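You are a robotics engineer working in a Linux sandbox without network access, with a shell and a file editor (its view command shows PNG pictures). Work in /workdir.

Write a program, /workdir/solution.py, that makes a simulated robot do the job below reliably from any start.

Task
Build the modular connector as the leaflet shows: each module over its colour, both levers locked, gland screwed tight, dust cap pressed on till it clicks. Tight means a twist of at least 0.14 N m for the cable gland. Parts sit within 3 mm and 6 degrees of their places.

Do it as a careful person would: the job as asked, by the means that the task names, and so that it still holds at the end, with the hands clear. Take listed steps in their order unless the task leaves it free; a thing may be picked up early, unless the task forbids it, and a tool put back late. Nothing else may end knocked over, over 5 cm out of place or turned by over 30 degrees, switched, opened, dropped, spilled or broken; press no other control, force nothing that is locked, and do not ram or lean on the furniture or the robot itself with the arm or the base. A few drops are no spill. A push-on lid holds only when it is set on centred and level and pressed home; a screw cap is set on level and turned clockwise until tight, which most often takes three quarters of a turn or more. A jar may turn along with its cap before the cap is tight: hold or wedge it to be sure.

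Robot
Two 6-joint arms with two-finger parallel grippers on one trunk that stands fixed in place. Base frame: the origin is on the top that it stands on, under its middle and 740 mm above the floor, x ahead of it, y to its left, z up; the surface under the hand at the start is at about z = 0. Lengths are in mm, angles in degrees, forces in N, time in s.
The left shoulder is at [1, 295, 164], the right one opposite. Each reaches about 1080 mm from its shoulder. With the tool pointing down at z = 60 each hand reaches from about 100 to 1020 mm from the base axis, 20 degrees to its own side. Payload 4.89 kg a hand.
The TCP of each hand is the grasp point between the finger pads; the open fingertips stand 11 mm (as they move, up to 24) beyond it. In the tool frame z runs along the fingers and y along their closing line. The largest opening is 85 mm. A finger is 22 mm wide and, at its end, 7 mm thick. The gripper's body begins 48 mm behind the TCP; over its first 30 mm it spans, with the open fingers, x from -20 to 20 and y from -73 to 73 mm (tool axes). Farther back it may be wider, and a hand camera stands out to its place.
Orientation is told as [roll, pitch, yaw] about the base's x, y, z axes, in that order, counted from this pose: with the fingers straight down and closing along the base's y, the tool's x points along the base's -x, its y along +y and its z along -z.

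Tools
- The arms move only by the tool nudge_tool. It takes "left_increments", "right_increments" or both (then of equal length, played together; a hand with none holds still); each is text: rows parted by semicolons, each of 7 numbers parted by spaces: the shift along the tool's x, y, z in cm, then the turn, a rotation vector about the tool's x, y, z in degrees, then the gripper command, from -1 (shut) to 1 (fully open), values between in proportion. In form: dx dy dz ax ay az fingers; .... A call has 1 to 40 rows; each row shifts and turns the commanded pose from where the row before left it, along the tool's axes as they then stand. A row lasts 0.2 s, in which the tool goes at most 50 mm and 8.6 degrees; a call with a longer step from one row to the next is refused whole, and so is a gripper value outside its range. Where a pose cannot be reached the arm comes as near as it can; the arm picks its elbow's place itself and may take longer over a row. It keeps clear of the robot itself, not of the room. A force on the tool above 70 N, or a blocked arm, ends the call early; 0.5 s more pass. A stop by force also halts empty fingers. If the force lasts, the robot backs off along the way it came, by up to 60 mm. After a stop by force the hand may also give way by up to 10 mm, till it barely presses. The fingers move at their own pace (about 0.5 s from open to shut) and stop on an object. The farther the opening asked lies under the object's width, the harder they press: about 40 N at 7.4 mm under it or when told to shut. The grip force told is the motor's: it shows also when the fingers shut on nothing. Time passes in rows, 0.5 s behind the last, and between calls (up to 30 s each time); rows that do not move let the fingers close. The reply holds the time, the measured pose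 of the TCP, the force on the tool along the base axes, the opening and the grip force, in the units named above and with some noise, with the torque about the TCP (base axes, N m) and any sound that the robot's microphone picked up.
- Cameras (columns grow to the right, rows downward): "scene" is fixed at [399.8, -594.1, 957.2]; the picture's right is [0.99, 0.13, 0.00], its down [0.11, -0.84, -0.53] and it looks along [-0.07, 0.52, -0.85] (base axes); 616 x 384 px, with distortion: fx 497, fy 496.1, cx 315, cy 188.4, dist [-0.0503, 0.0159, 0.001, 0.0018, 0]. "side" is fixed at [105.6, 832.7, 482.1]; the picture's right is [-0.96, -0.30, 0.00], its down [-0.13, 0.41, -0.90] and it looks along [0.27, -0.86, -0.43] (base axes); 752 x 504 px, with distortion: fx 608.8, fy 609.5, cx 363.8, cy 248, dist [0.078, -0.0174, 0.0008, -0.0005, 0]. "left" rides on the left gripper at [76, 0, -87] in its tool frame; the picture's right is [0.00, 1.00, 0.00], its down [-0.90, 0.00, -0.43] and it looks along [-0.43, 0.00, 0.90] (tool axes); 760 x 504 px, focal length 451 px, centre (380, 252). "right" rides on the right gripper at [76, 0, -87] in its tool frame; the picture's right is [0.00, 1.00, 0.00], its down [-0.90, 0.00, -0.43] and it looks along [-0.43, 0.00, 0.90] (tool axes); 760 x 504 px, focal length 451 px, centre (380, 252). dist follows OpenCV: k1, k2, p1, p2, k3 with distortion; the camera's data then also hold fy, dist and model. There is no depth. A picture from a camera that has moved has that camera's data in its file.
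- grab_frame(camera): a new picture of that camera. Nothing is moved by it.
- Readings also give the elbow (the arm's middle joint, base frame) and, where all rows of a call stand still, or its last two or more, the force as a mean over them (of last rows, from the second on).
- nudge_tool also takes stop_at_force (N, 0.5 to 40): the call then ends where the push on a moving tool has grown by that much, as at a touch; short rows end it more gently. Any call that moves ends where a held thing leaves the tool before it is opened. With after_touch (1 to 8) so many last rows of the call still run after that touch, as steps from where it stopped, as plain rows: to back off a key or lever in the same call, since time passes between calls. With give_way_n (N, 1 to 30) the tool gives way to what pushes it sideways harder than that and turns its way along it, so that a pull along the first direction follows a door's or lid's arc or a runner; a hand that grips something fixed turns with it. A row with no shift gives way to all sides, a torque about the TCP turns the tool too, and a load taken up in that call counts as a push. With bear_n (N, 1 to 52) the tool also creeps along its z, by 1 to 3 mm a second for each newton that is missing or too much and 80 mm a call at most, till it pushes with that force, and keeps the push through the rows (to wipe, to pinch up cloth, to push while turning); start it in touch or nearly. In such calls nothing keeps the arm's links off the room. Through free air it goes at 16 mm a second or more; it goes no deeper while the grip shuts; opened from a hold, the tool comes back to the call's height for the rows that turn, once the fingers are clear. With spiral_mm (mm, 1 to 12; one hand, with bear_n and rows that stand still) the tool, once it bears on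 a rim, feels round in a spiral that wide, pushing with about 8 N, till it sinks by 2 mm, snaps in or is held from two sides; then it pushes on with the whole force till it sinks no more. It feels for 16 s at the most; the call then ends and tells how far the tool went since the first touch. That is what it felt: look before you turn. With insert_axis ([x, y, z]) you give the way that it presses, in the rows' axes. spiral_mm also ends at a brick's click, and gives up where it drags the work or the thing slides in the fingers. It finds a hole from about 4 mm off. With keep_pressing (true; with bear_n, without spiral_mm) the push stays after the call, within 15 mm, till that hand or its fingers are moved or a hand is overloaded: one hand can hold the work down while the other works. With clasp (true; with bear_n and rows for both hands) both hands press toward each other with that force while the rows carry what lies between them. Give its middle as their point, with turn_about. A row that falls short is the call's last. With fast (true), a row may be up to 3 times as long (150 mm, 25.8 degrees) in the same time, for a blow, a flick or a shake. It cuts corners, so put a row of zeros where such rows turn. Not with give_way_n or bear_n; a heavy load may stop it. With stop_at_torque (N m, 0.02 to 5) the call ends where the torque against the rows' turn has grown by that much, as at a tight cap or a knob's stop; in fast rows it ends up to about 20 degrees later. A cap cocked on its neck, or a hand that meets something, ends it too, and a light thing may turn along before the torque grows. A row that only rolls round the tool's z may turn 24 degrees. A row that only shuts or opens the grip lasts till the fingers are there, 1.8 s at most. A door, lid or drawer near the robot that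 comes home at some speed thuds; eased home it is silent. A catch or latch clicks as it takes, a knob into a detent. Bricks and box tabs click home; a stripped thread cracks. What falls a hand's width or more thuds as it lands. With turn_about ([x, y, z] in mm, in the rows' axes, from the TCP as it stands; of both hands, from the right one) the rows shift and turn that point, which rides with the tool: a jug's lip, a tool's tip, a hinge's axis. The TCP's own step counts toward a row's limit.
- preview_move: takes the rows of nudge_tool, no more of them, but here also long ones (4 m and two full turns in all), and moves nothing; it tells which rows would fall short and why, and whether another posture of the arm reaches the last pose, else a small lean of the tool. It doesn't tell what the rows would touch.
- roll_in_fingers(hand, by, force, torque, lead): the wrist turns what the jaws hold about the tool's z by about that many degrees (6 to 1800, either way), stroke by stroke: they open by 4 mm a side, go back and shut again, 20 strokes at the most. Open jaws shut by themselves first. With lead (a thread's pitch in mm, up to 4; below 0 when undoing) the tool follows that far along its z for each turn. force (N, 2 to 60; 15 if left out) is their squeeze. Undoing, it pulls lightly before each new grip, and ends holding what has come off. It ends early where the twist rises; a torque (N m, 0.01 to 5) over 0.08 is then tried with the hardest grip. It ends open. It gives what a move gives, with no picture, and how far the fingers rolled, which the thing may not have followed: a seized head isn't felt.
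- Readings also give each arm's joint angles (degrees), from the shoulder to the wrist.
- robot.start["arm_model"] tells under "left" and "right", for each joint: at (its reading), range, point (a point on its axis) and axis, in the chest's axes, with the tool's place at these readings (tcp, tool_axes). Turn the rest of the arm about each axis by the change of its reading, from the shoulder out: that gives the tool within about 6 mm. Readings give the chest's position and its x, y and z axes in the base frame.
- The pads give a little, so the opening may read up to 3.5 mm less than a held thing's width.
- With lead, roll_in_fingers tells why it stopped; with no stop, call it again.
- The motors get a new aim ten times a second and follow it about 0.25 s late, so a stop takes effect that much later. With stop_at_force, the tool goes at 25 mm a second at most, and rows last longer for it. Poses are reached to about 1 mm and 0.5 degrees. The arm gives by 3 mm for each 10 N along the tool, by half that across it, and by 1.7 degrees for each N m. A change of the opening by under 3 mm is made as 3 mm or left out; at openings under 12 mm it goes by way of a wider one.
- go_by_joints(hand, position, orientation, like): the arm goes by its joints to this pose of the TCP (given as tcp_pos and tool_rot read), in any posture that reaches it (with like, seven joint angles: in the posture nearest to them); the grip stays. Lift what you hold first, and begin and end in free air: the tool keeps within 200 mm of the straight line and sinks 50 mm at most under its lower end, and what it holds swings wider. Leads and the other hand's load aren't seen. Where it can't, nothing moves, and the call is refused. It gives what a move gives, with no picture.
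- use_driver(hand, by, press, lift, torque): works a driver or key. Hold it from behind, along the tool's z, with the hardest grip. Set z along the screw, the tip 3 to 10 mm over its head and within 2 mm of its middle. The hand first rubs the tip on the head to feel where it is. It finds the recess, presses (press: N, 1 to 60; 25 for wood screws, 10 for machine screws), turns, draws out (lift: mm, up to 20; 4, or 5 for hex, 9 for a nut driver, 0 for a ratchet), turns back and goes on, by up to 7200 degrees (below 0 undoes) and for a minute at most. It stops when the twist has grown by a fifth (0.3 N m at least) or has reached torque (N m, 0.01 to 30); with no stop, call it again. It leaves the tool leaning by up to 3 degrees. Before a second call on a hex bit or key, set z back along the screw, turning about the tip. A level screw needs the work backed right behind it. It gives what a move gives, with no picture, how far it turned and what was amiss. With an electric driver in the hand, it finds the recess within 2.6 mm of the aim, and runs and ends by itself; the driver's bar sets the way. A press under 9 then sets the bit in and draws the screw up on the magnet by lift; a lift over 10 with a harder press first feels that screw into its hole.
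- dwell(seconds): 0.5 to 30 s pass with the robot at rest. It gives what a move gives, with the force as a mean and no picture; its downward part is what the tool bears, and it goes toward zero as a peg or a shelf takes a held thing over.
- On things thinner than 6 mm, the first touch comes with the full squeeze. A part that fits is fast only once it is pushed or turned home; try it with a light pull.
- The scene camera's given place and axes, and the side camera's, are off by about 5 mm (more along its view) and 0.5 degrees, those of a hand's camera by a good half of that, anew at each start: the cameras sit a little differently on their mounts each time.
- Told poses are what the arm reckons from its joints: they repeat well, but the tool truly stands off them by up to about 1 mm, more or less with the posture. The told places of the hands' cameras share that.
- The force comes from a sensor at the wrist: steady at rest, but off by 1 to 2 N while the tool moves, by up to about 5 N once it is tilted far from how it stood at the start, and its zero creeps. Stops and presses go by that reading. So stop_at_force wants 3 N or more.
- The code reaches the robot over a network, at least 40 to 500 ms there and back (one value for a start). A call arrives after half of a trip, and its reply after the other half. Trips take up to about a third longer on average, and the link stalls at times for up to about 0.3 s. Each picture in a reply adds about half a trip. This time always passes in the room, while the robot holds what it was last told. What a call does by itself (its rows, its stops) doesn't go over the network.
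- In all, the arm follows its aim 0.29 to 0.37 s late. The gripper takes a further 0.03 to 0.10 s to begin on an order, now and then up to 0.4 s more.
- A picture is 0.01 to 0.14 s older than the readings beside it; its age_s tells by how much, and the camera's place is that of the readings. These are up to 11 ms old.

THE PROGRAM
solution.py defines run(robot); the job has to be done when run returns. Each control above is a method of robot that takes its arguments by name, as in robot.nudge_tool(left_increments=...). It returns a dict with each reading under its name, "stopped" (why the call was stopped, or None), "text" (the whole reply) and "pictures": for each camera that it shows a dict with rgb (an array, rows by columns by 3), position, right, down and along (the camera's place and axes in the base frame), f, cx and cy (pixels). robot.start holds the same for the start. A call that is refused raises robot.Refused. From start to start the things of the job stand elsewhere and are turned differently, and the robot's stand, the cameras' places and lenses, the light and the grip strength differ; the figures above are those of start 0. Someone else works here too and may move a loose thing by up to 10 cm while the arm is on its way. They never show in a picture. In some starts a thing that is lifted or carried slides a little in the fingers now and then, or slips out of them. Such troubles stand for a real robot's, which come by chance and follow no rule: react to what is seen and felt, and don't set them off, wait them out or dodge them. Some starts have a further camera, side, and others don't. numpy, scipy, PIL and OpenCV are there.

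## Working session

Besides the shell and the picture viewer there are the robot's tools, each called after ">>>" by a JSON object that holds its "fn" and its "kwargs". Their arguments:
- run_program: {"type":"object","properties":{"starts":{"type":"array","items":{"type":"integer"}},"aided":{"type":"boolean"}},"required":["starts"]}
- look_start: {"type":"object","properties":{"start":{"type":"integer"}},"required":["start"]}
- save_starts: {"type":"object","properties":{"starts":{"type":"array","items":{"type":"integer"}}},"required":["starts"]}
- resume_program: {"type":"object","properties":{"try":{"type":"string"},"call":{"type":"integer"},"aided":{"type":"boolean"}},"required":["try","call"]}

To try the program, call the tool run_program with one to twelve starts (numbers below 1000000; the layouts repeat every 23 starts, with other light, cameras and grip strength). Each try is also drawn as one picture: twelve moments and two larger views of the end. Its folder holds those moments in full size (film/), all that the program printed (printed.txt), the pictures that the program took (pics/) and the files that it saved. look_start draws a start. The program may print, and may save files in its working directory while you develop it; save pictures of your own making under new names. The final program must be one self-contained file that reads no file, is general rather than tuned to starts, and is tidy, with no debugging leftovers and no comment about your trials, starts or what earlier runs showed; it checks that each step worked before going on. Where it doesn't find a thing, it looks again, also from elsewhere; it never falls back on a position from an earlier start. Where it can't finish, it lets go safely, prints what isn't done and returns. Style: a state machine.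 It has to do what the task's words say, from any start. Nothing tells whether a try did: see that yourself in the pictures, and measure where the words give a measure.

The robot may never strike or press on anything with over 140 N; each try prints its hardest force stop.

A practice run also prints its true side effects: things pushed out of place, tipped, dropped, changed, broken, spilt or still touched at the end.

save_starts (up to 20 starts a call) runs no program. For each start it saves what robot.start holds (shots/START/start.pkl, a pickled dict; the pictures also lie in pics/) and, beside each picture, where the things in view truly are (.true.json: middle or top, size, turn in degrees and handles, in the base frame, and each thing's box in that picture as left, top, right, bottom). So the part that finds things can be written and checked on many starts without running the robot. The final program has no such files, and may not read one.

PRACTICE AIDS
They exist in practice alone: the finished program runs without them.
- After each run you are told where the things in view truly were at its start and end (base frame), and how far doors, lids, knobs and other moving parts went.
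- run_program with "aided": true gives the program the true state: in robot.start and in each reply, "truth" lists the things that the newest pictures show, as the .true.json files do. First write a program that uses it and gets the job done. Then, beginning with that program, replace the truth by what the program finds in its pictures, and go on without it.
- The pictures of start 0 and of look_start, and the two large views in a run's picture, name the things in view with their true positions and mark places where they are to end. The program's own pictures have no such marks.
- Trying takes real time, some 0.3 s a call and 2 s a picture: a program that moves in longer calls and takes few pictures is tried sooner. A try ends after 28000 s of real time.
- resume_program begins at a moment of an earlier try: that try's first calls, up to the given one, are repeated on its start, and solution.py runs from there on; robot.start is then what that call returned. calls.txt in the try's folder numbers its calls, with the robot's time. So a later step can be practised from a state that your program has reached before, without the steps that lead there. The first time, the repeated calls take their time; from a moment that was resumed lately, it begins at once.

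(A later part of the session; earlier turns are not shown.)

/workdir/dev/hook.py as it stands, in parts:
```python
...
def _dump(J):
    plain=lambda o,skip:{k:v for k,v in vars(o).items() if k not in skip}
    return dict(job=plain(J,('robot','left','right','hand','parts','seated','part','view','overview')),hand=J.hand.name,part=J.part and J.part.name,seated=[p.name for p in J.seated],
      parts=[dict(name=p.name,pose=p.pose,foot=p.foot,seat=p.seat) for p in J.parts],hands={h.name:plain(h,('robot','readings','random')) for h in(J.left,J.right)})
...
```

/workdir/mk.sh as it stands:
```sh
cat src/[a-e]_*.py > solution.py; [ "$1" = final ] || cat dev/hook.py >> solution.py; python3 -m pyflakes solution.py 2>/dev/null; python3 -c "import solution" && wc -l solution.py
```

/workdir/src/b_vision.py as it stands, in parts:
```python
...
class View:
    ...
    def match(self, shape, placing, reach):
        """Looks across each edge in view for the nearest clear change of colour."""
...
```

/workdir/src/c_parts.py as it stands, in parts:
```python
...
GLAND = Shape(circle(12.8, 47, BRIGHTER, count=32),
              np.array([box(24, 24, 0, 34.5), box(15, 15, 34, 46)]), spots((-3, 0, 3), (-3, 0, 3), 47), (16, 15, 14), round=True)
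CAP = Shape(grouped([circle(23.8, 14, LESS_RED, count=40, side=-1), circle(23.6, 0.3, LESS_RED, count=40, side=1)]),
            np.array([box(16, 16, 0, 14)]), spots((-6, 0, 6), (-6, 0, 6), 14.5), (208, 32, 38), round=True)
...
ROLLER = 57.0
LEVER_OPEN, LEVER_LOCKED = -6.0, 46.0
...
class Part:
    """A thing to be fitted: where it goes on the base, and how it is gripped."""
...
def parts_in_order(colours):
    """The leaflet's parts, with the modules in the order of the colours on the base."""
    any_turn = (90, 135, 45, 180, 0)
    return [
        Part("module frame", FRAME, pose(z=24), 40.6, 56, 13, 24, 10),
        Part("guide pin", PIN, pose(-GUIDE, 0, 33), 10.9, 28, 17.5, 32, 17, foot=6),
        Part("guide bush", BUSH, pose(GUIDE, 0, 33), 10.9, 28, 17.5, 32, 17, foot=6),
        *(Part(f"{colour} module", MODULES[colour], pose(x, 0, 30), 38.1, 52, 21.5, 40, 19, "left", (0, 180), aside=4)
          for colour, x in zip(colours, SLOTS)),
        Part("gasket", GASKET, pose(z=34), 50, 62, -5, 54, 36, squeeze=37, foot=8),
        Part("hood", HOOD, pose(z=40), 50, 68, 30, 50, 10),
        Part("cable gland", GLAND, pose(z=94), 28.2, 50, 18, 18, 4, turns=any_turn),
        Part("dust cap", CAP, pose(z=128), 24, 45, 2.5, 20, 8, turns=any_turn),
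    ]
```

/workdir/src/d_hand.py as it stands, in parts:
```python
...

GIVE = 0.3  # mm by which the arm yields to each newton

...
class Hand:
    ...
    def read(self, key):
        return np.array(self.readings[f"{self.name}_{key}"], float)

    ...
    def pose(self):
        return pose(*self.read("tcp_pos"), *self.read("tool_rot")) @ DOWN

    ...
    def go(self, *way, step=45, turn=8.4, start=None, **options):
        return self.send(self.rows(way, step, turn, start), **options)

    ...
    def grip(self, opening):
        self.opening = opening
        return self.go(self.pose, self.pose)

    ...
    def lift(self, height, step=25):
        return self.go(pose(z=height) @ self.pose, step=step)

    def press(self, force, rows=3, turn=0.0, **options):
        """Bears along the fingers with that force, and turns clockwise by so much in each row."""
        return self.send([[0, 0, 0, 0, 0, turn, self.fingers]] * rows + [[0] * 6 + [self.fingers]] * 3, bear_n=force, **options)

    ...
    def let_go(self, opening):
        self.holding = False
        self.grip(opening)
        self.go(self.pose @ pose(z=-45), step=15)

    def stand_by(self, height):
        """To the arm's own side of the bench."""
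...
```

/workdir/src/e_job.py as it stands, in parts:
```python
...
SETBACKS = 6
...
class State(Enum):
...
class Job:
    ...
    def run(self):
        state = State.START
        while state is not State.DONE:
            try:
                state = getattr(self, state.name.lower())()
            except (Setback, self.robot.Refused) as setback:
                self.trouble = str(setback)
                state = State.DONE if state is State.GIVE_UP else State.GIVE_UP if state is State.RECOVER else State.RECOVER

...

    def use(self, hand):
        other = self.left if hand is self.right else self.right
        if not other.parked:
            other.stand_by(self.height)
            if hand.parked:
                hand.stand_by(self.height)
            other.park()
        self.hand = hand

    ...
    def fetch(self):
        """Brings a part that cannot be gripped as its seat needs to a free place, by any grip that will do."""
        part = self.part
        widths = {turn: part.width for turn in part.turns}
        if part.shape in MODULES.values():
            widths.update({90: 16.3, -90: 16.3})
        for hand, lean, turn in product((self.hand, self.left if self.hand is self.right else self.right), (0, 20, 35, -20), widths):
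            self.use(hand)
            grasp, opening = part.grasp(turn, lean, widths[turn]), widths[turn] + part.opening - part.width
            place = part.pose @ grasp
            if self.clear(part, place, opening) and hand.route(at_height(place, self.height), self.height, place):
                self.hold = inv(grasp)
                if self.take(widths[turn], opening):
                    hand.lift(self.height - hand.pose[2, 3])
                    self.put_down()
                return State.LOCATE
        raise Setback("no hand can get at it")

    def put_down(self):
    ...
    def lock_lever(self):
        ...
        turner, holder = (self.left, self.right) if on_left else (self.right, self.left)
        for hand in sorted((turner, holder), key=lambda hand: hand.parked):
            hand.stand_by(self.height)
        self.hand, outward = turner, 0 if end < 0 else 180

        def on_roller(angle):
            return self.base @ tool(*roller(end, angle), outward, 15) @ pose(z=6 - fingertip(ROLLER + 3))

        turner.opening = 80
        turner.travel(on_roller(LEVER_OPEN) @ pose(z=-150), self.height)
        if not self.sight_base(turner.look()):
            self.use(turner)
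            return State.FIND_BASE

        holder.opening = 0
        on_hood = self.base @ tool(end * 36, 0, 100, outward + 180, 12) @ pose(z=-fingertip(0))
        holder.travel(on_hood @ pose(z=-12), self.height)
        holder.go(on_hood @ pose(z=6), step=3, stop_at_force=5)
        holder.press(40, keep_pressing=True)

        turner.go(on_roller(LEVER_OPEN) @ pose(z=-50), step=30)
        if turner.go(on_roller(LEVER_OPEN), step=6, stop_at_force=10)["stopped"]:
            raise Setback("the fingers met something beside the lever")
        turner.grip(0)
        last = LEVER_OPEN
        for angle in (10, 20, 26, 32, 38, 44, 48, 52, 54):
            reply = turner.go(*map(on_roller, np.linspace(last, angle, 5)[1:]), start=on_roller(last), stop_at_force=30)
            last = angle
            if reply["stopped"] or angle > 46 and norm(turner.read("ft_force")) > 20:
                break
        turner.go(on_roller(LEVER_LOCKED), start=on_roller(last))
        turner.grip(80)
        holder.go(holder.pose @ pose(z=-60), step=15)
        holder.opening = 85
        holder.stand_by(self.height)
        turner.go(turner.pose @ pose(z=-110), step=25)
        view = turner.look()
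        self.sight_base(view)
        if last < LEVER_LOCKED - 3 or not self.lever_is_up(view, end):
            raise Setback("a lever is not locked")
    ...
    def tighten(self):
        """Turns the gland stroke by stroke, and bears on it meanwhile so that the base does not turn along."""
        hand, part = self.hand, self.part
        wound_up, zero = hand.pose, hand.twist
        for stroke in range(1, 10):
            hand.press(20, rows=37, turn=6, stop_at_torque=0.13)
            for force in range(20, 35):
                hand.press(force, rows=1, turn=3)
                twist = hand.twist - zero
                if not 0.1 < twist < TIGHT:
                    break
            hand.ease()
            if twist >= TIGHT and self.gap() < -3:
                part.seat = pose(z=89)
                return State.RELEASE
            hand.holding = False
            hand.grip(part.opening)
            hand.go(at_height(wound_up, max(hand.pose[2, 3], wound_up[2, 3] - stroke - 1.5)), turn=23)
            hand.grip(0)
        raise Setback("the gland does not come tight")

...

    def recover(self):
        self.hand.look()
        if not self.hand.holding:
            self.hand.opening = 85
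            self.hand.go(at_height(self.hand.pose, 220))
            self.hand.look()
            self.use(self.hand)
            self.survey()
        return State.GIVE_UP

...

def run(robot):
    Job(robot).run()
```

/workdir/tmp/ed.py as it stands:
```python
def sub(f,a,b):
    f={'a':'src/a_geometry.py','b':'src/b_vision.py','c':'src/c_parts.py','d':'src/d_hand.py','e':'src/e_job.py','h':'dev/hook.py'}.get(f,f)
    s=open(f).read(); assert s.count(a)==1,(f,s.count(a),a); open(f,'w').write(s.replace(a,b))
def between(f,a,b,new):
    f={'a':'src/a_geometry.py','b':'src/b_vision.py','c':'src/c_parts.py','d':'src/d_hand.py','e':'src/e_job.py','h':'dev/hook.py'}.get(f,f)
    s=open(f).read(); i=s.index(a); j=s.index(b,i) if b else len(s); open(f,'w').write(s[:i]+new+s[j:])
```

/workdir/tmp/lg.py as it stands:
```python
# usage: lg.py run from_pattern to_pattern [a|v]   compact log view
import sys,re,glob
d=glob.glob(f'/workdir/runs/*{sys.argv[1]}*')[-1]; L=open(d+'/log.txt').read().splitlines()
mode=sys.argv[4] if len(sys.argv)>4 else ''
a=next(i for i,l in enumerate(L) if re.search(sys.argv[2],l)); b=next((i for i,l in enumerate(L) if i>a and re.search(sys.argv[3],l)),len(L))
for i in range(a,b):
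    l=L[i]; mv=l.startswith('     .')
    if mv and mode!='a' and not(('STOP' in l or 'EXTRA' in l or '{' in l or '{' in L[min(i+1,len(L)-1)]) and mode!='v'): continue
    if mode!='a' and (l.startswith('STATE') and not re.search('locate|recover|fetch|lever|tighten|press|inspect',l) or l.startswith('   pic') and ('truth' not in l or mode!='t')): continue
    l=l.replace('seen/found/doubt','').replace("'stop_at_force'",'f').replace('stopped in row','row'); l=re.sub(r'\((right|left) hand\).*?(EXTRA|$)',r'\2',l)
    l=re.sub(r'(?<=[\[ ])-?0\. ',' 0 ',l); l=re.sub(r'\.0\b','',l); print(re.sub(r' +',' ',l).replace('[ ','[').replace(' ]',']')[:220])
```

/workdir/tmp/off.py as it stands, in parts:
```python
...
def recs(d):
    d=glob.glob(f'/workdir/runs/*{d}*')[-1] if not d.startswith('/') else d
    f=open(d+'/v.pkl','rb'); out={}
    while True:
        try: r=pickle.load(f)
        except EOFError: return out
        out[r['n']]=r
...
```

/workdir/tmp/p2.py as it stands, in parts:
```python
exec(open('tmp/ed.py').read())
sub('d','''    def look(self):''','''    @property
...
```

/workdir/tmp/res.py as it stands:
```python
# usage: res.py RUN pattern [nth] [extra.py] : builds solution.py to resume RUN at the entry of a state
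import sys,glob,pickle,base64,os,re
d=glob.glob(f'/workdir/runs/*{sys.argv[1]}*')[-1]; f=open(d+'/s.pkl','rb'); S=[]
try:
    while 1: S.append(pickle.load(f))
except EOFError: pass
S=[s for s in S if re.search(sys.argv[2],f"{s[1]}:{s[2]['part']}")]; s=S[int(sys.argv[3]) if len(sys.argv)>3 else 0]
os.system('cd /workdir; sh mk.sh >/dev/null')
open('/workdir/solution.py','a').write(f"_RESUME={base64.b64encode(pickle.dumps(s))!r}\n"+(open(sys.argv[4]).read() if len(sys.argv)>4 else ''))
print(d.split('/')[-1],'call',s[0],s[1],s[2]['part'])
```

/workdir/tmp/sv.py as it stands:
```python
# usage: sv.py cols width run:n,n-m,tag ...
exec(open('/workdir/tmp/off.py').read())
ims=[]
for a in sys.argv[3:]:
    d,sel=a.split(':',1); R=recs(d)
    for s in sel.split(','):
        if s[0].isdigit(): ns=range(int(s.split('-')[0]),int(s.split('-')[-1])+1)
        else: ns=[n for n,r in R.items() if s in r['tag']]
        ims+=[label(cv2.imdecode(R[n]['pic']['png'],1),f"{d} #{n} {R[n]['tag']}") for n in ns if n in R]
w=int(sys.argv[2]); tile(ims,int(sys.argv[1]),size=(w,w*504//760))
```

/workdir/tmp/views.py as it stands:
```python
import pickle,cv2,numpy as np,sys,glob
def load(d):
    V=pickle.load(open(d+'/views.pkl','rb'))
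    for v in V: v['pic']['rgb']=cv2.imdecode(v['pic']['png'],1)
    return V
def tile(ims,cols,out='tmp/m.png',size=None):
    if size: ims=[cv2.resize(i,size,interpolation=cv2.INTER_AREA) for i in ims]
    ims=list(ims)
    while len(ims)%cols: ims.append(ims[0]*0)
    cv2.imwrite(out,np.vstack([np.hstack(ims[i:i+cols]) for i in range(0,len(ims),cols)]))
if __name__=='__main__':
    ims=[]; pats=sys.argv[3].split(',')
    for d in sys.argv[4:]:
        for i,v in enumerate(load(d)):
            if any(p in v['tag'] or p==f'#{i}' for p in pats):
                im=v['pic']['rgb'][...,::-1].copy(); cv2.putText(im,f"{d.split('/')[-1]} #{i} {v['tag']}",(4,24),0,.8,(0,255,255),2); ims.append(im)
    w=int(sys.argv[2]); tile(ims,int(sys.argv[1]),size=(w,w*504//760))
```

```bash
cd /workdir; python3 tmp/sm.py 032; python3 tmp/lg.py 032_start56 'STATE lock_lever' 'STATE recover' a | tail -12 | cut -c1-260; echo; python3 tmp/lg.py 032_start61 'STATE grasp:module frame' 'END' a | head -24 | cut -c1-220; echo; python3 tmp/lg.py 032_start62 'STATE locate:cable' 'END' a | head -20| cut -c1-220
```

```text
032_start55 #59 insert:yellow  base[0,-2,0]; #80 lock_lever:hoo base[2,0,0]; #87 verify:cable g base[2,-1,-1]; slide blue module 2.3
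032_start56 lock_lever:hood Setback('the fingers met something beside the lever'); recover:hood Setback('the left arm was stopped on its way')
032_start57 #87 verify:cable g base[2,0,-1]; grasp:hood x2
032_start58 #55 insert:white m base[3,-2,1]; #79 lock_lever:hoo base[2,1,-1]; #81 lock_lever:hoo base[1,-2,0]; slide black module 5.1; slide dust cap 7.8
032_start59 #85 verify:cable g base[2,0,-1]; slide module frame 1.6
032_start60 #78 lock_lever:hoo base[2,0,-1]
032_start61 grasp:module frame Setback('it slipped out of the fingers')
032_start62 #55 verify:white m base[0,-2,0]; #82 lock_lever:hoo base[2,0,0]; fetch:cable gland x3; fetch:cable gland Setback('no hand can get at it')
 . 413 495.2 r [350.1,-230.1,260.5] [0.3,0,19.8] [-0.1,-0.5,0] T -0.02 w 84.9 0.1 
 . 415 498 l [349.8,230.5,260.3] [0,-0.1,-19.9] [-0.2,-0.7,-0.4] T -0.03 w 80.1 0.1 
 . 417 501.7 r [325.1,-152.1,168.8] [-0.2,-14.7,111.7] [-0.9,0.3,0.4] T -0.03 w 79.5 0.1 
 pic 77 call 418 truth [274, -25, 69] -69 tilt 0 in tool [-107.2 0.9 131.3]
 <genexpr> #77 d [-0.01 0.12 0 0 0 -0.45] at [274.96 -24.66 0 -69.05] [1. 0.67 0.17]
 <genexpr> #77 d [-0.01 0.12 0 0 0 -0.45] at [274.96 -24.66 0 -69.05] [1. 0.67 0.17]
 . 420 505 l [285,-51.5,135.6] [0,-11.7,-68.9] [1.2,0.2,-0.6] T -0.09 w 0 27.4 
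 . 421 506.9 l [286.4,-53.5,123.6] [0.1,-12.5,-68.9] [-0.1,-0.4,0.9] T -0.06 w 0 27.9 {f: 5} STOP row 7 
 . 422 508.8 l [286.8,-54.6,123.1] [0.2,-12,-68.9] [-7.8,12.5,37] T -0.06 w 0 27.6 {'bear_n': 40, 'keep_pressing': True} 
 . 423 510.3 r [313.9,-128.1,73.6] [-0.2,-15,111.2] [0.6,0.3,0.1] T 0.03 w 79.5 0.1 
 . 424 513.1 r [310.6,-117.2,27.6] [0.2,-15.2,110.6] [-1.5,0.5,0] T 0.04 w 79.5 0.1 {f: 10} STOP row 9 
SETBACK lock_lever:hood Setback('the fingers met something beside the lever')

STATE grasp:module frame call 55 t 57
 . 57 77.4 r [317.1,264.6,148.3] [-0.1,0.2,69.1] [0.5,-0.4,-0.3] T 0 w 56 0 
 pic 14 call 58 truth [316, 265, 13] -111 tilt 0 in tool [-0.5 1.4 135.3]
 sight_part #14 d [-0.07 -0.29 0 0 0 -0.13] at [316.4 264.58 0 -111.19] [1. 0.97 0.05]
 . 59 79 r [316.5,265.2,74.9] [-0.1,0.2,69] [0.2,-0.1,-0.1] T 0.02 w 56 0 
 pic 15 call 60 truth [316, 265, 13] -111 tilt 0 in tool [0.1 0.5 61.9]
 sight_part #15 d [-0.17 -0.18 0 0 0 -0.05] at [316.29 264.8 0 -111.24] [1. 0.75 0.04]
 . 61 80.4 r [316.5,264.2,66.8] [0.2,-0.3,68.5] [0.4,-0.4,-0.9] T 0.01 w 56 0.1 
 . 62 82.5 r [316.7,264.6,35.6] [0.2,-0.3,68.5] [0.1,-0.2,-1.2] T 0.01 w 56 0 {f: 8} 
 . 63 84.4 r [316.6,264.6,35.7] [0.2,-0.3,68.5] [0.1,-0.3,-1.1] T 0.01 w 40.8 25.6 
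 pic 16 call 64 truth [316, 265, 13] -111 tilt 0 in tool [0 0.6 22.7]
 sight_held #16 d [0.1 -0.4 -0.08 0.26 -0.04 0.17] at [316.16 264.74 -0.08 -111.33] [0.86 0.61 0.14]
 . 65 86.2 r [315.9,264.5,143] [0.2,-0.5,68.5] [-0.1,-0.3,-0.3] T -0.01 w 0 21.3 STOP row 5 
SETBACK grasp:module frame Setback('it slipped out of the fingers')
STATE recover:module frame call 65 t 86.2
 pic 17 call 66 truth [317, 263, 13] -109 tilt 0 in tool [2.1 -2. 130.]
 . 67 87.7 r [315.9,264.5,219.8] [0.2,-0.6,68.5] [0.5,-0.3,-1] T -0.02 w 85.2 0 
 pic 18 call 68 truth [317, 263, 13] -109 tilt 0 in tool [3.2 -2.3 206.8]
 . 71 91.7 r [419.2,-250.3,270.8] [-0.1,20.1,0] [0,0.6,-1.5] T 0.04 w 85.2 0 
 pic 19 call 72 truth [317, 263, 13] -109 tilt 0 in tool [7.4 513.8 276.3]
 . 75 94.2 r [290.6,-249.4,269.8] [-0.1,19.9,0] [0.1,-0.2,-1.8] T -0.01 w 85.2 0 
 pic 20 call 76 truth [317, 263, 13] -109 tilt 0 in tool [-112.2 512.8 231.6]
 . 79 97.1 r [289.5,-0.3,270.3] [0.2,20,-0.1] [-0.2,-0.8,-1.4] T -0.04 w 85.2 0.1 
 pic 21 call 80 truth [317, 263, 13] -109 tilt 0 in tool [-113.4 262.5 233.5]

STATE locate:cable gland call 430 t 582.7
 . 432 584.6 l [350.5,230.1,259.7] [-0.2,0.1,-20] [0,-0.4,1] T -0.02 w 84.8 0 
 . 433 587.6 l [225.5,105.2,619.8] [0.5,-0.1,-39.9] [0.7,-0.3,1.3] T -0.03 w 84.8 0 
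STATE fetch:cable gland call 443 t 587.6
 . 458 595.8 r [180.8,357.2,150.4] [0.2,-20.1,135.2] [-0.8,-0.3,0.7] T -0.02 w 50.1 0.1 
 pic 83 call 459 truth [176, 362, 23] -77 tilt 0 in tool [37.4 -0.4 122.]
 sight_part #83 d [-1.96 0.06 0 0 0 0] at [174.39 362.69 0 0] [1. 0.28 0.3]
 find [(0.49, [122, 364, 0]), (0.22, [109, 364, -0])]
STATE locate:cable gland call 459 t 595.8
 . 462 602.1 r [419.3,-251.2,268.9] [0.1,20.1,0.1] [-1.7,-0.2,0.9] T 0 w 50.1 0 
 pic 84 call 463 truth [176, 362, 23] -77 tilt 0 in tool [143. 613.1 315.2]
 . 466 604.6 r [290,-249.9,269.8] [0.2,19.9,-0.3] [-1.1,-0.8,0.7] T -0.03 w 50.1 0 
 pic 85 call 467 truth [176, 362, 23] -77 tilt 0 in tool [26.2 610.3 274.1]
 . 470 607.8 r [289.4,0,269.1] [-0.2,20,0] [-1.5,-0.8,0.9] T -0.04 w 50.1 0.1 
 pic 86 call 471 truth [176, 362, 23] -77 tilt 0 in tool [22.4 362.9 268.8]
 . 474 610.3 r [420.5,0.4,269.7] [-0.2,20,0] [-1.6,-0.8,0.4] T -0.02 w 50.1 0.1 
 pic 87 call 475 truth [176, 362, 23] -77 tilt 0 in tool [145.4 362.7 314.2]
 . 478 613.5 r [418.7,249.9,271.3] [0,20,0.1] [-1.3,-1.2,0.9] T -0.06 w 50.1 0 
 pic 88 call 479 truth [176, 362, 23] -77 tilt 0 in tool [143. 112.5 316.3]
 . 482 616 r [290.3,250.4,269.8] [0.2,19.9,0.2] [-0.9,-0.8,0.3] T -0.03 w 50.1 0.1 
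```

```bash
cd /workdir && python3 tmp/lg.py 032_start55 'STATE tighten' 'END' a | cut -c1-170 | grep -v " w 4[89]\| w 50"; for s in 57 58 59 60; do python3 tmp/lg.py 032_start$s 'STATE tighten' 'STATE release' a | grep bear_n | awk '{for(i=1;i<=NF;i++) if($i=="T") printf "%s ",$(i+1)}'; echo; done
```

```text
STATE tighten:cable gland call 440 t 556.6
 . 441 565.8 r [281.5,-93.3,133.4] [0,-0.1,-65.9] [-2.2,1.3,18.6] T 0.07 w 28 41.1 {'bear_n': 20, 'stop_at_torque': 0.13} 
 . 442 567.3 r [281.6,-93.1,133.4] [0,-0.2,-68.9] [-2.4,-1.4,18.9] T 0.05 w 28 40.9 {'bear_n': 20} 
 . 443 568.3 r [281.5,-93.3,133.5] [0,-0.1,-68.9] [0.2,4,5.3] T 0.04 w 28 41 
 . 446 574.6 r [281.6,-93.6,131.7] [0.2,-0.3,156] [-0.6,0.9,-0.3] T 0.01 w 31.2 40.4 
 . 447 587.3 r [282.3,-92.9,130.4] [-0.2,0.4,-66.1] [-3.2,0.9,18.9] T 0.04 w 30.8 39.7 {'bear_n': 20, 'stop_at_torque': 0.13} 
 . 448 588.9 r [282.3,-93,130.3] [-0.2,0.3,-69] [-3,0.7,19.1] T 0.05 w 30.8 40.2 {'bear_n': 20} 
 . 449 589.8 r [282,-93,130.5] [-0.1,0.3,-69] [0.6,-0.2,5.3] T 0.03 w 30.8 39.9 
 . 452 595.7 r [280.9,-93.9,130.3] [0.2,-0.5,155.8] [0.1,3.5,0.5] T 0.01 w 32 40.6 
 . 453 604.4 r [282.1,-93.7,129.1] [0,0,-65.9] [-0.6,0,20.7] T 0.06 w 32 41.7 {'bear_n': 20, 'stop_at_torque': 0.13} 
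 . 454 606 r [282.3,-93.5,129.1] [-0.1,0,-69.1] [-2,-2.2,21.5] T 0.04 w 32 40.9 {'bear_n': 20} 
 . 455 606.9 r [282.1,-93.6,129.2] [0,0,-69.1] [1.3,0.2,3.4] T 0 w 32 40.9 
 . 458 613.1 r [281.5,-93.8,129.9] [0.1,-0.2,155.9] [-0.1,-0.1,0.1] T 0.01 w 31.2 40.7 
 . 459 623.8 r [282.2,-93.3,128.2] [-0.1,0.1,-66] [-2.8,0.8,18.3] T 0.05 w 30.8 38.9 {'bear_n': 20, 'stop_at_torque': 0.13} 
 . 460 625.4 r [282.4,-93.2,128.2] [-0.3,0.1,-69] [-3.6,0.6,18.4] T 0.06 w 30.8 39.3 {'bear_n': 20} 
 . 461 626.3 r [282.1,-93.3,128.3] [-0.1,0,-69] [-0.4,-0.3,5.2] T 0.03 w 30.8 38.6 
 . 464 632.9 r [281.4,-94.2,127.9] [0,-0.2,155.9] [2.1,0.9,2.5] T 0.03 w 28 40.9 
 . 465 639.3 r [281.7,-93.5,127.3] [-0.1,-0.1,-10.3] [-0.6,0.2,2.5] T -0.15 w 28 40.5 {'bear_n': 20, 'stop_at_torque': 0.13} STOP row 29 
 . 466 640.9 r [281.9,-93.3,127.1] [-0.1,-0.1,-12.2] [-3,-2.3,18.9] T 0.21 w 28 40.6 {'bear_n': 20} 
 . 467 642.4 r [282.1,-93.1,127.1] [-0.1,0,-15.1] [-4.1,-2,20.4] T 0.25 w 28 40 {'bear_n': 21} 
 . 468 644 r [282.1,-93,127.3] [-0.1,0,-18.1] [-4.2,-3,22.6] T 0.26 w 28 40.1 {'bear_n': 22} 
 . 469 645.5 r [282.2,-92.9,127.3] [-0.1,0.1,-20.9] [-4.9,0.2,23] T 0.27 w 28 41.1 {'bear_n': 23} 
 . 470 646.5 r [282,-92.9,127.4] [-0.1,0,-21] [-0.8,0,4.5] T 0.22 w 28 40.5 
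STATE release:cable gland call 470 t 646.5
STATE verify:cable gland call 472 t 649.2
 . 473 650.8 r [295.6,-99,194.1] [-0.1,0,-21.5] [-0.7,1.3,0.1] T 0.01 w 84.8 0 
 pic 87 call 474 truth [282, -93, 112] 9 tilt 0 in tool [14.9 0.7 82.1]
 <genexpr> #87 d [-1.03 0.86 0 0 0 -0.63] at [281.74 -92.48 0 -81.02] [0.89 0.95 0.06]
 <genexpr> #87 d [-1.03 0.86 0 0 0 -0.63] at [281.74 -92.48 0 -81.02] [0.89 0.95 0.06]
 sight_seated #87 d [-0.02 0.03 0.24 -0.1 -0.05 0] at [281.77 -92.46 89.24 -81.02] [1. 1. 0.47]
STATE next:cable gland call 474 t 650.8
STATE locate:dust cap call 474 t 650.8
STATE grasp:dust cap call 475 t 650.8
 . 477 655.2 r [440.3,-17.6,149.7] [0.1,0,89.8] [-0.4,0.4,0] T 0.03 w 44.8 0 
 pic 88 call 478 truth [440, -16, 7] -114 tilt 0 in tool [-1.6 0.1 142.7]
 sight_part #88 d [0.24 1.14 0 0 0 0] at [439.9 -16.66 0 0] [1. 0.93 0.14]
 . 479 656.9 r [439.5,-16.5,66.5] [0.1,0,90.2] [-0.8,0.7,0.5] T 0.04 w 44.8 0.2 
 pic 89 call 480 truth [440, -16, 7] -114 tilt 0 in tool [-0.5 -0.6 59.5]
 sight_part #89 d [-0.26 0.28 0 0 0 0] at [439.63 -16.38 0 0] [1. 1. 0.11]
 . 481 658.1 r [439.7,-16.6,58] [-0.3,0,89.7] [0,0.4,0.3] T 0.04 w 44.8 0.1 
 . 482 660.1 r [439.5,-16.5,26.5] [-0.2,0,89.9] [-1.4,-0.1,0.2] T 0.03 w 44.8 0 {f: 8} 
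 . 483 661.5 r [439.5,-16.5,26.6] [-0.2,0,89.9] [-0.9,0.6,1.2] T 0.02 w 23.5 40.5 
 pic 90 call 484 truth [440, -16, 7] -114 tilt 0 in tool [-0.5 -0.4 19.6]
 sight_held #90 d [-0.33 -0.06 -0.12 0 0 0] at [439.24 -16.44 -0.12 0] [0.93 0.79 0.33]
 . 485 663.9 r [440.3,-17.1,209] [-0.1,0,89.9] [-0.9,0.4,0] T -0.01 w 23.5 40.8 
STATE aim:dust cap call 485 t 663.9
 . 487 666.7 r [254.3,-80,214.9] [-0.2,-0.2,156.4] [0.2,0.7,0.5] T 0.04 w 23.5 41.1 
 pic 91 call 488 truth [254, -80, 196] -47 tilt 0 in tool [-0.2 0.2 18.9]
 sight_held #91 d [0 0 0.01 0 0 0] at [254.05 -80.18 188.19 66.5] [0.93 0.88 0]
 sight_held #91 d [0 0 3. 0 0 0.] at [254.06 -80.17 188.18 66.5] [0.93 0.88 0]
 <genexpr> #91 d [0.48 -0.16 0 0 0 0] at [281.66 -92.98 0 -81.02] [0.91 0.95 0.06]
 <genexpr> #91 d [0.48 -0.16 0 0 0 0] at [281.66 -92.98 0 -81.02] [0.91 0.95 0.06]
STATE insert:dust cap call 488 t 666.7
 . 489 668.4 r [282,-93.8,174.3] [-0.2,0.4,155.9] [-0.3,1,1] T 0.02 w 23.5 41.9 
 . 490 669.5 r [281.9,-92.9,174.5] [-0.3,-0.3,156.4] [-1.8,0.1,0.1] T 0.01 w 23.5 40.7 
 . 491 670.7 r [282,-92.9,174.8] [-0.1,0.1,156.2] [0.7,0.4,-0.1] T 0.02 w 23.5 40.7 
 . 492 671.8 r [281.6,-92.8,174.2] [-0.2,0.1,156.3] [-0.4,0.5,0.6] T 0.01 w 23.5 40.4 
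 . 493 674.2 r [282,-93,154.9] [-0.2,0.1,156.3] [-0.4,-0.1,1.8] T 0.03 w 23.5 40.8 {f: 5} STOP row 8 
STATE release:dust cap call 493 t 674.2
 . 494 675.5 r [282,-93,154.9] [-0.2,0.1,156.3] [-0.5,-0.1,0.5] T 0.02 w 44.8 0 
 . 495 677.1 r [281.4,-92.9,199.5] [-0.2,0.1,156.3] [-0.3,0.4,-0.9] T 0.03 w 44.8 0 
STATE press_cap:dust cap call 495 t 677.1
 . 496 678.9 r [281.5,-92.9,190.5] [-0.2,0.1,156.3] [-1,0.8,0.4] T 0.04 w 0 32.2 
 . 497 681.6 r [281.5,-93,166.6] [-0.2,0.1,156.3] [-0.9,-0.1,2.7] T 0.04 w 0 30.6 {f: 5} STOP row 11 
 . 498 683.6 r [281.8,-92.6,165] [-0.2,0.1,156.4] [-4.2,-3.1,20.5] T 0.07 w 0 31.2 {'bear_n': 20} EXTRA {'heard': 'snap'}
 . 499 685 r [281.4,-92.6,197.9] [-0.3,0.1,156.3] [-0.5,0,0.3] T 0.01 w 0 32 
STATE verify:dust cap call 499 t 685
 . 500 686.6 r [267.7,-87,232.4] [0,-0.2,156.3] [-0.7,0.2,-0.6] T 0.02 w 85.2 0.2 
 pic 92 call 501 truth [282, -93, 135] -47 tilt 0 in tool [15.8 -0.3 97.3]
 <genexpr> #92 d [-0.13 0.12 0 0 0 0.1] at [281.75 -92.84 0 -80.92] [0.73 0.9 0.09]
 <genexpr> #92 d [-0.13 0.12 0 0 0 0.1] at [281.75 -92.84 0 -80.92] [0.73 0.9 0.09]
 sight_seated #92 d [0.05 -0.15 0.17 -0.09 0.11 0] at [281.61 -92.91 127.17 -80.92] [1. 0.93 0.38]
STATE next:dust cap call 501 t 686.6
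STATE inspect:dust cap call 501 t 686.6
 . 503 691.3 r [350.1,-230.3,259.9] [0.1,-0.2,19.9] [-0.9,0.9,0.3] T 0 w 85.2 0 
0.03 0.04 0.04 0.04 0.03 0.03 0.02 0.03 -0.17 0.18 0.21 0.25 
0.01 0.02 0.06 0.05 0.05 0.03 0.04 0.04 -0.15 0.06 -0.2 0.16 0.21 0.23 0.25 0.5 
0.05 0.04 0.01 0.01 0.04 0.04 0.02 0.02 -0.16 0.13 0.17 0.19 0.24 0.23 0.58 
0.02 0.04 0.02 0.03 0.02 0.02 0.02 0.04 -0.14 0.13 0.14 0.18 0.25 0.23 0.43 
```

```bash
cd /workdir && python3 tmp/sv.py 2 760 032_start56:77-78 032_start62:83 032_start61:17; grep -n "^42[34]" runs/032_start56/calls.txt | cut -c1-200 | head
```

```text
423:423 510.3 s nudge_tool
424:424 513.1 s nudge_tool
```

View /workdir/tmp/m.png

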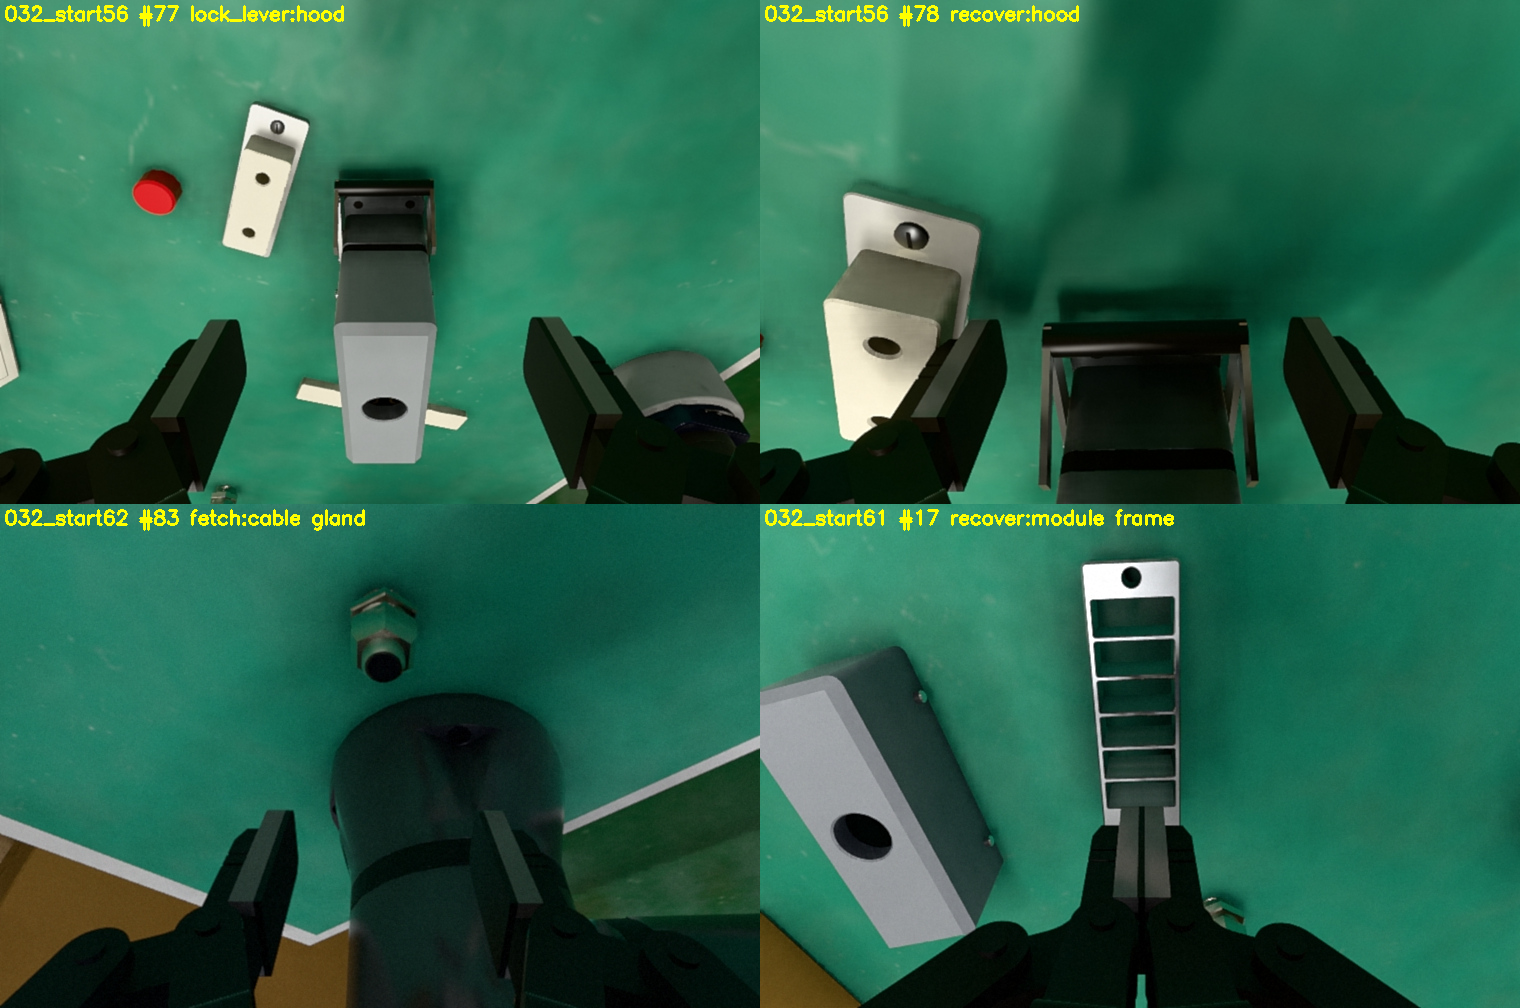

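```bash
cd /workdir && cat > tmp/sl.py <<'EOF'
import glob,re,sys
for d in sorted(glob.glob('/workdir/runs/0[2-9][0-9]_start*')):
    if d.split('/')[-1]<sys.argv[1]: continue
    try: L=open(d+'/log.txt').read().splitlines()
    except: continue
    st='';z0=None;out=[];t0=0;t=0
    for l in L:
        if l.startswith('STATE'): st=l[6:].split(' call')[0]
        m=re.match(r'     \. \d+ ([\d.]+)',l)
        if m: t=float(m[1])
        m=re.search(r'in tool \[(.*)\]',l)
        if m:
            z=float(m[1].split()[2])
            if st.startswith('grasp'): z0=z;t0=t
            elif st.startswith(('aim','insert')) and z0 is not None:
                if z-z0>1.4: out.append(f'{st} +{z-z0:.1f} at {t-t0:.0f}s')
                z0=z
    if out: print(d.split('/')[-1],out)
EOF
python3 tmp/sl.py 025; python3 tmp/lg.py 025_start27 'STATE grasp:yellow' 'END' a | head -22 | cut -c1-170 | tail -11
```

```text
025_start27 ['aim:module frame +2.5 at 5s']
025_start29 ['aim:green module +3.4 at 18s']
026_start27 ['aim:blue module +5.2 at 4s']
026_start29 ['aim:orange module +1.5 at 5s', 'aim:blue module +1.9 at 5s', 'aim:gasket +103.1 at 25s']
026_start46 ['aim:gasket +9.8 at 18s', 'aim:gasket +77.7 at 29s']
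030_start47 ['aim:gasket +3.4 at 6s']
030_start49 ['aim:orange module +2.5 at 4s', 'aim:yellow module +5.0 at 4s']
030_start51 ['insert:blue module +3.4 at 15s']
030_start52 ['insert:orange module +3.5 at 15s']
032_start55 ['aim:blue module +2.2 at 4s']
032_start57 ['aim:black module +1.6 at 4s']
032_start58 ['insert:black module +5.0 at 18s', 'aim:dust cap +7.1 at 7s']
032_start59 ['insert:module frame +4.9 at 18s']
032_start62 ['aim:yellow module +1.6 at 5s']Traceback (most recent call last):
  File "/workdir/tmp/lg.py", line 5, in <module>
    a=next(i for i,l in enumerate(L) if re.search(sys.argv[2],l)); b=next((i for i,l in enumerate(L) if i>a and re.search(sys.argv[3],l)),len(L))
StopIteration
```

```bash
cd /workdir && cat > tmp/t1.py <<'EOF'
exec(open('/workdir/tmp/off.py').read())
R=recs('026_start27'); r=R[max(R)]
for n in sorted(R)[-9:]:
    for t in R[n]['truth'] or []:
        if t['name']=='control module': print(n,R[n]['tag'],t if n==max(R)-6 else (t['centre'],t['yaw'],t['tilt']))
EOF
python3 tmp/t1.py; python3 tmp/sv.py 3 500 026_start27:recover | head
```

```text
50 grasp:white module ([437.0, -183.0, 18.0], -86.0, 0)
51 grasp:white module ([437.0, -183.0, 18.0], -86.0, 0)
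52 grasp:white module {'name': 'control module', 'centre': [437.0, -183.0, 18.0], 'size': [16.0, 38.0, 35.0], 'yaw': -86.0, 'tilt': 0, 'foot_top_z': [0.0, 35.0]}
53 aim:white module ([437.0, -183.0, 18.0], -86.0, 0)
54 verify:white module ([437.0, -183.0, 18.0], -86.0, 0)
55 grasp:yellow module ([437.0, -183.0, 18.0], -86.0, 0)
56 grasp:yellow module ([437.0, -183.0, 18.0], -86.0, 0)
57 grasp:yellow module ([437.0, -183.0, 18.0], -86.0, 0)
58 recover:yellow module ([421.0, -185.0, 19.0], -93.0, 84)
```

View /workdir/tmp/m.png

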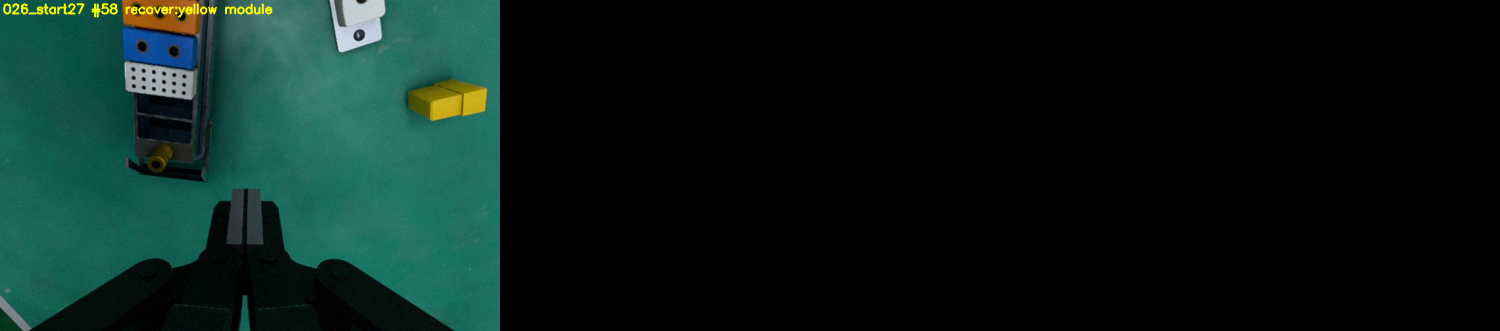

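```bash
cd /workdir && cat > tmp/p3.py <<'EOF'
exec(open('tmp/ed.py').read())
sub('d','GIVE = 0.3 ','GIVE = 0.35 ')
sub('e','''            for force in range(20, 35):
                hand.press(force, rows=1, turn=3)''','''            for force in range(20, 40):
                hand.press(force, rows=1, turn=2)''')
sub('e','turner.opening = 80','turner.opening = ROLLER + 12')
sub('e','turner.grip(80)','turner.grip(ROLLER + 12)')
sub('e','''        if turner.go(on_roller(LEVER_OPEN), step=6, stop_at_force=10)["stopped"]:
''','''        turner.go(on_roller(LEVER_OPEN), step=6, stop_at_force=10)
        if turner.pose[2, 3] > on_roller(LEVER_OPEN)[2, 3] + 4:
''')
sub('e','''        for hand, lean, turn in product((self.hand, self.left if self.hand is self.right else self.right), (0, 20, 35, -20), widths):''',
'''        for lean, hand, turn in product((0, 20, 35, -20), (self.hand, self.other(self.hand)), widths):''')
sub('e','''    def use(self, hand):
        other = self.left if hand is self.right else self.right
''','''    def other(self, hand):
        return self.left if hand is self.right else self.right

    def use(self, hand):
        other = self.other(hand)
''')
sub('e','state = State.DONE if state is State.GIVE_UP else State.GIVE_UP if state is State.RECOVER else State.RECOVER','state = State.DONE if state is State.GIVE_UP else State.RECOVER')
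between('e','    def recover(self):','def run(robot)','''    def free_hands(self):
        """Puts down what is held, and takes both hands up and away from the work."""
        hand, other = self.hand, self.other(self.hand)
        if not hand.holding:
            hand.grip(min(85, hand.width + 12))
        if not other.parked:
            other.let_go(other.opening)
            other.stand_by(self.height)
        hand.go(hand.pose @ pose(z=-30), step=15)
        hand.lift(max(0, self.height - hand.pose[2, 3]))
        self.use(hand)
        if hand.holding:
            self.put_down()

    def recover(self):
        self.attempts, self.setbacks = 0, self.setbacks + 1
        if self.setbacks > SETBACKS:
            return State.GIVE_UP
        self.free_hands()
        return State.NEXT if self.parts else State.STUDY_BASE

    def give_up(self):
        steps = [part.name for part in self.parts if part not in self.seated] + ["a lever"] * (2 - len(self.locked))
        print(f"Stopped because {self.trouble}. Not done: {', '.join(steps) if self.parts else 'everything'}.")
        self.free_hands()
        self.hand.stand_by(self.height)
        return State.DONE


''')
sub('c','Part("cable gland", GLAND, pose(z=94), 28.2, 50, 18, 18, 4, turns=any_turn)','Part("cable gland", GLAND, pose(z=94), 28.2, 50, 18, 18, 4, "left", any_turn)')
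sub('c','Part("dust cap", CAP, pose(z=128), 24, 45, 2.5, 20, 8, turns=any_turn)','Part("dust cap", CAP, pose(z=128), 24, 45, 2.5, 20, 8, "left", any_turn)')
sub('c','any_turn = (90, 135, 45, 180, 0)','any_turn = (-90, -45, 0, -135, 45, 180, 90, 135)')
EOF
python3 tmp/p3.py; python3 tmp/res.py 032_start62 'locate:cable' 0
```

```text
032_start62 call 430 locate cable gland
```

>>> {"fn": "resume_program", "kwargs": {"try": "032_start62", "call": 430, "aided": true}}

```text
start 62: the program crashed; ended at 583 s after 0 calls; force stops 0; side effects: none; picture: runs/033_start62/film.png
truly, at the start (base frame, mm): base housing middle [259.0, -25.0, 17.0], turned -79.0 degrees; module frame middle [173.0, 153.0, 13.0], turned -99.0 degrees; guide pin middle [375.0, -60.0, 29.0], turned -90.0 degrees; guide bush middle [375.0, -100.0, 25.0], turned -90.0 degrees; power module middle [386.0, -170.0, 18.0], turned -79.0 degrees; pin module middle [242.0, -194.0, 18.0], turned -75.0 degrees; air module middle [322.0, -222.0, 18.0], turned -102.0 degrees; signal module middle [219.0, -317.0, 18.0], turned -113.0 degrees; control module middle [441.0, -255.0, 18.0], turned -102.0 degrees; earth module middle [181.0, -237.0, 18.0], turned -76.0 degrees; profile gasket middle [306.0, 163.0, 11.0], turned -1.0 degrees; connector hood middle [451.0, 252.0, 29.0], turned -80.0 degrees; cable gland middle [176.0, 362.0, 23.0], turned -77.0 degrees; dust cap middle [337.0, 53.0, 7.0], turned -58.0 degrees; leaflet middle [619.0, 70.0, 133.0], turned -88.0 degrees; parts carton middle [695.0, -420.0, 75.0], turned -92.0 degrees
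truly, at the end (base frame, mm): base housing middle [261.0, -27.0, 17.0], turned -79.0 degrees; module frame middle [262.0, -27.0, 37.0], turned -79.0 degrees; guide pin middle [251.0, 31.0, 55.0], turned -79.0 degrees; guide bush middle [273.0, -85.0, 51.0], turned -79.0 degrees; power module middle [254.0, 15.0, 47.0], turned -79.0 degrees; pin module middle [257.0, -2.0, 47.0], turned -79.0 degrees; air module middle [260.0, -19.0, 47.0], turned -79.0 degrees; signal module middle [264.0, -36.0, 47.0], turned -79.0 degrees; control module middle [267.0, -53.0, 47.0], turned -79.0 degrees; earth module middle [270.0, -70.0, 47.0], turned -79.0 degrees; profile gasket middle [263.0, -28.0, 37.0], turned -79.0 degrees; connector hood middle [262.0, -28.0, 69.0], turned -79.0 degrees; cable gland middle [176.0, 362.0, 23.0], turned -77.0 degrees; dust cap middle [337.0, 53.0, 7.0], turned -58.0 degrees; right locking lever middle [275.0, -97.0, 48.0], turned to 52.0 degrees (shut 0.0, open 52.0); left locking lever middle [248.0, 43.0, 48.0], turned to 52.0 degrees (shut 0.0, open 52.0)
truly, parts that move: right locking lever turns from 0 (shut) to 52 (open) degrees: -0 at the start, -0 to 52 on the way, 52 at the end; left locking lever turns from 0 (shut) to 52 (open) degrees: -0 at the start, -0 to 52 on the way, 52 at the end
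Traceback (most recent call last):
  File "solution.py", line 1311, in run
    J.run(); _log('END',_D['clock'],_D['n'],_D['pic'])
    ~~~~~^^
  File "solution.py", line 713, in run
    state = getattr(self, state.name.lower())()
  File "solution.py", line 1301, in g
    _pk.dump((_D['n'],name,_dump(s)),open('s.pkl','ab'))
    ~~~~~~~~^^^^^^^^^^^^^^^^^^^^^^^^^^^^^^^^^^^^^^^^^^^^
AttributeError: Can't get local object 'run.<locals>.<lambda>'
```

```bash
cd /workdir && sed -i "s/'part','view','overview'/'part','view','overview','start'/" dev/hook.py && python3 tmp/res.py 032_start62 'locate:cable' 0
```

```text
032_start62 call 430 locate cable gland
```

>>> {"fn": "resume_program", "kwargs": {"try": "032_start62", "call": 430, "aided": true}}

```text
start 62: the program ran to its end; ended at 1448 s after 1612 calls; force stops 0; side effects: none; picture: runs/034_start62/film.png
truly, at the start (base frame, mm): base housing middle [259.0, -25.0, 17.0], turned -79.0 degrees; module frame middle [173.0, 153.0, 13.0], turned -99.0 degrees; guide pin middle [375.0, -60.0, 29.0], turned -90.0 degrees; guide bush middle [375.0, -100.0, 25.0], turned -90.0 degrees; power module middle [386.0, -170.0, 18.0], turned -79.0 degrees; pin module middle [242.0, -194.0, 18.0], turned -75.0 degrees; air module middle [322.0, -222.0, 18.0], turned -102.0 degrees; signal module middle [219.0, -317.0, 18.0], turned -113.0 degrees; control module middle [441.0, -255.0, 18.0], turned -102.0 degrees; earth module middle [181.0, -237.0, 18.0], turned -76.0 degrees; profile gasket middle [306.0, 163.0, 11.0], turned -1.0 degrees; connector hood middle [451.0, 252.0, 29.0], turned -80.0 degrees; cable gland middle [176.0, 362.0, 23.0], turned -77.0 degrees; dust cap middle [337.0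, 53.0, 7.0], turned -58.0 degrees; leaflet middle [619.0, 70.0, 133.0], turned -88.0 degrees; parts carton middle [695.0, -420.0, 75.0], turned -92.0 degrees
truly, at the end (base frame, mm): base housing middle [261.0, -27.0, 17.0], turned -79.0 degrees; pin module middle [257.0, -2.0, 47.0], turned -79.0 degrees; air module middle [260.0, -19.0, 47.0], turned -79.0 degrees; signal module middle [264.0, -36.0, 47.0], turned -79.0 degrees; control module middle [267.0, -53.0, 47.0], turned -79.0 degrees; profile gasket middle [263.0, -28.0, 37.0], turned -79.0 degrees; connector hood middle [262.0, -28.0, 69.0], turned -79.0 degrees; cable gland middle [176.0, 362.0, 23.0], turned -77.0 degrees; dust cap middle [337.0, 53.0, 7.0], turned -58.0 degrees; right locking lever middle [275.0, -97.0, 48.0], turned to 52.0 degrees (shut 0.0, open 52.0); left locking lever middle [248.0, 43.0, 48.0], turned to 52.0 degrees (shut 0.0, open 52.0); parts carton middle [695.0, -420.0, 75.0], turned -92.0 degrees; leaflet middle [619.0, 70.0, 133.0], turned -88.0 degrees
truly, parts that move: right locking lever turns from 0 (shut) to 52 (open) degrees: 52 at the start, 52 to 52 on the way, 52 at the end; left locking lever turns from 0 (shut) to 52 (open) degrees: 52 at the start, 52 to 52 on the way, 52 at the end
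Stopped because no hand can get at it. Not done: cable gland, dust cap.
```

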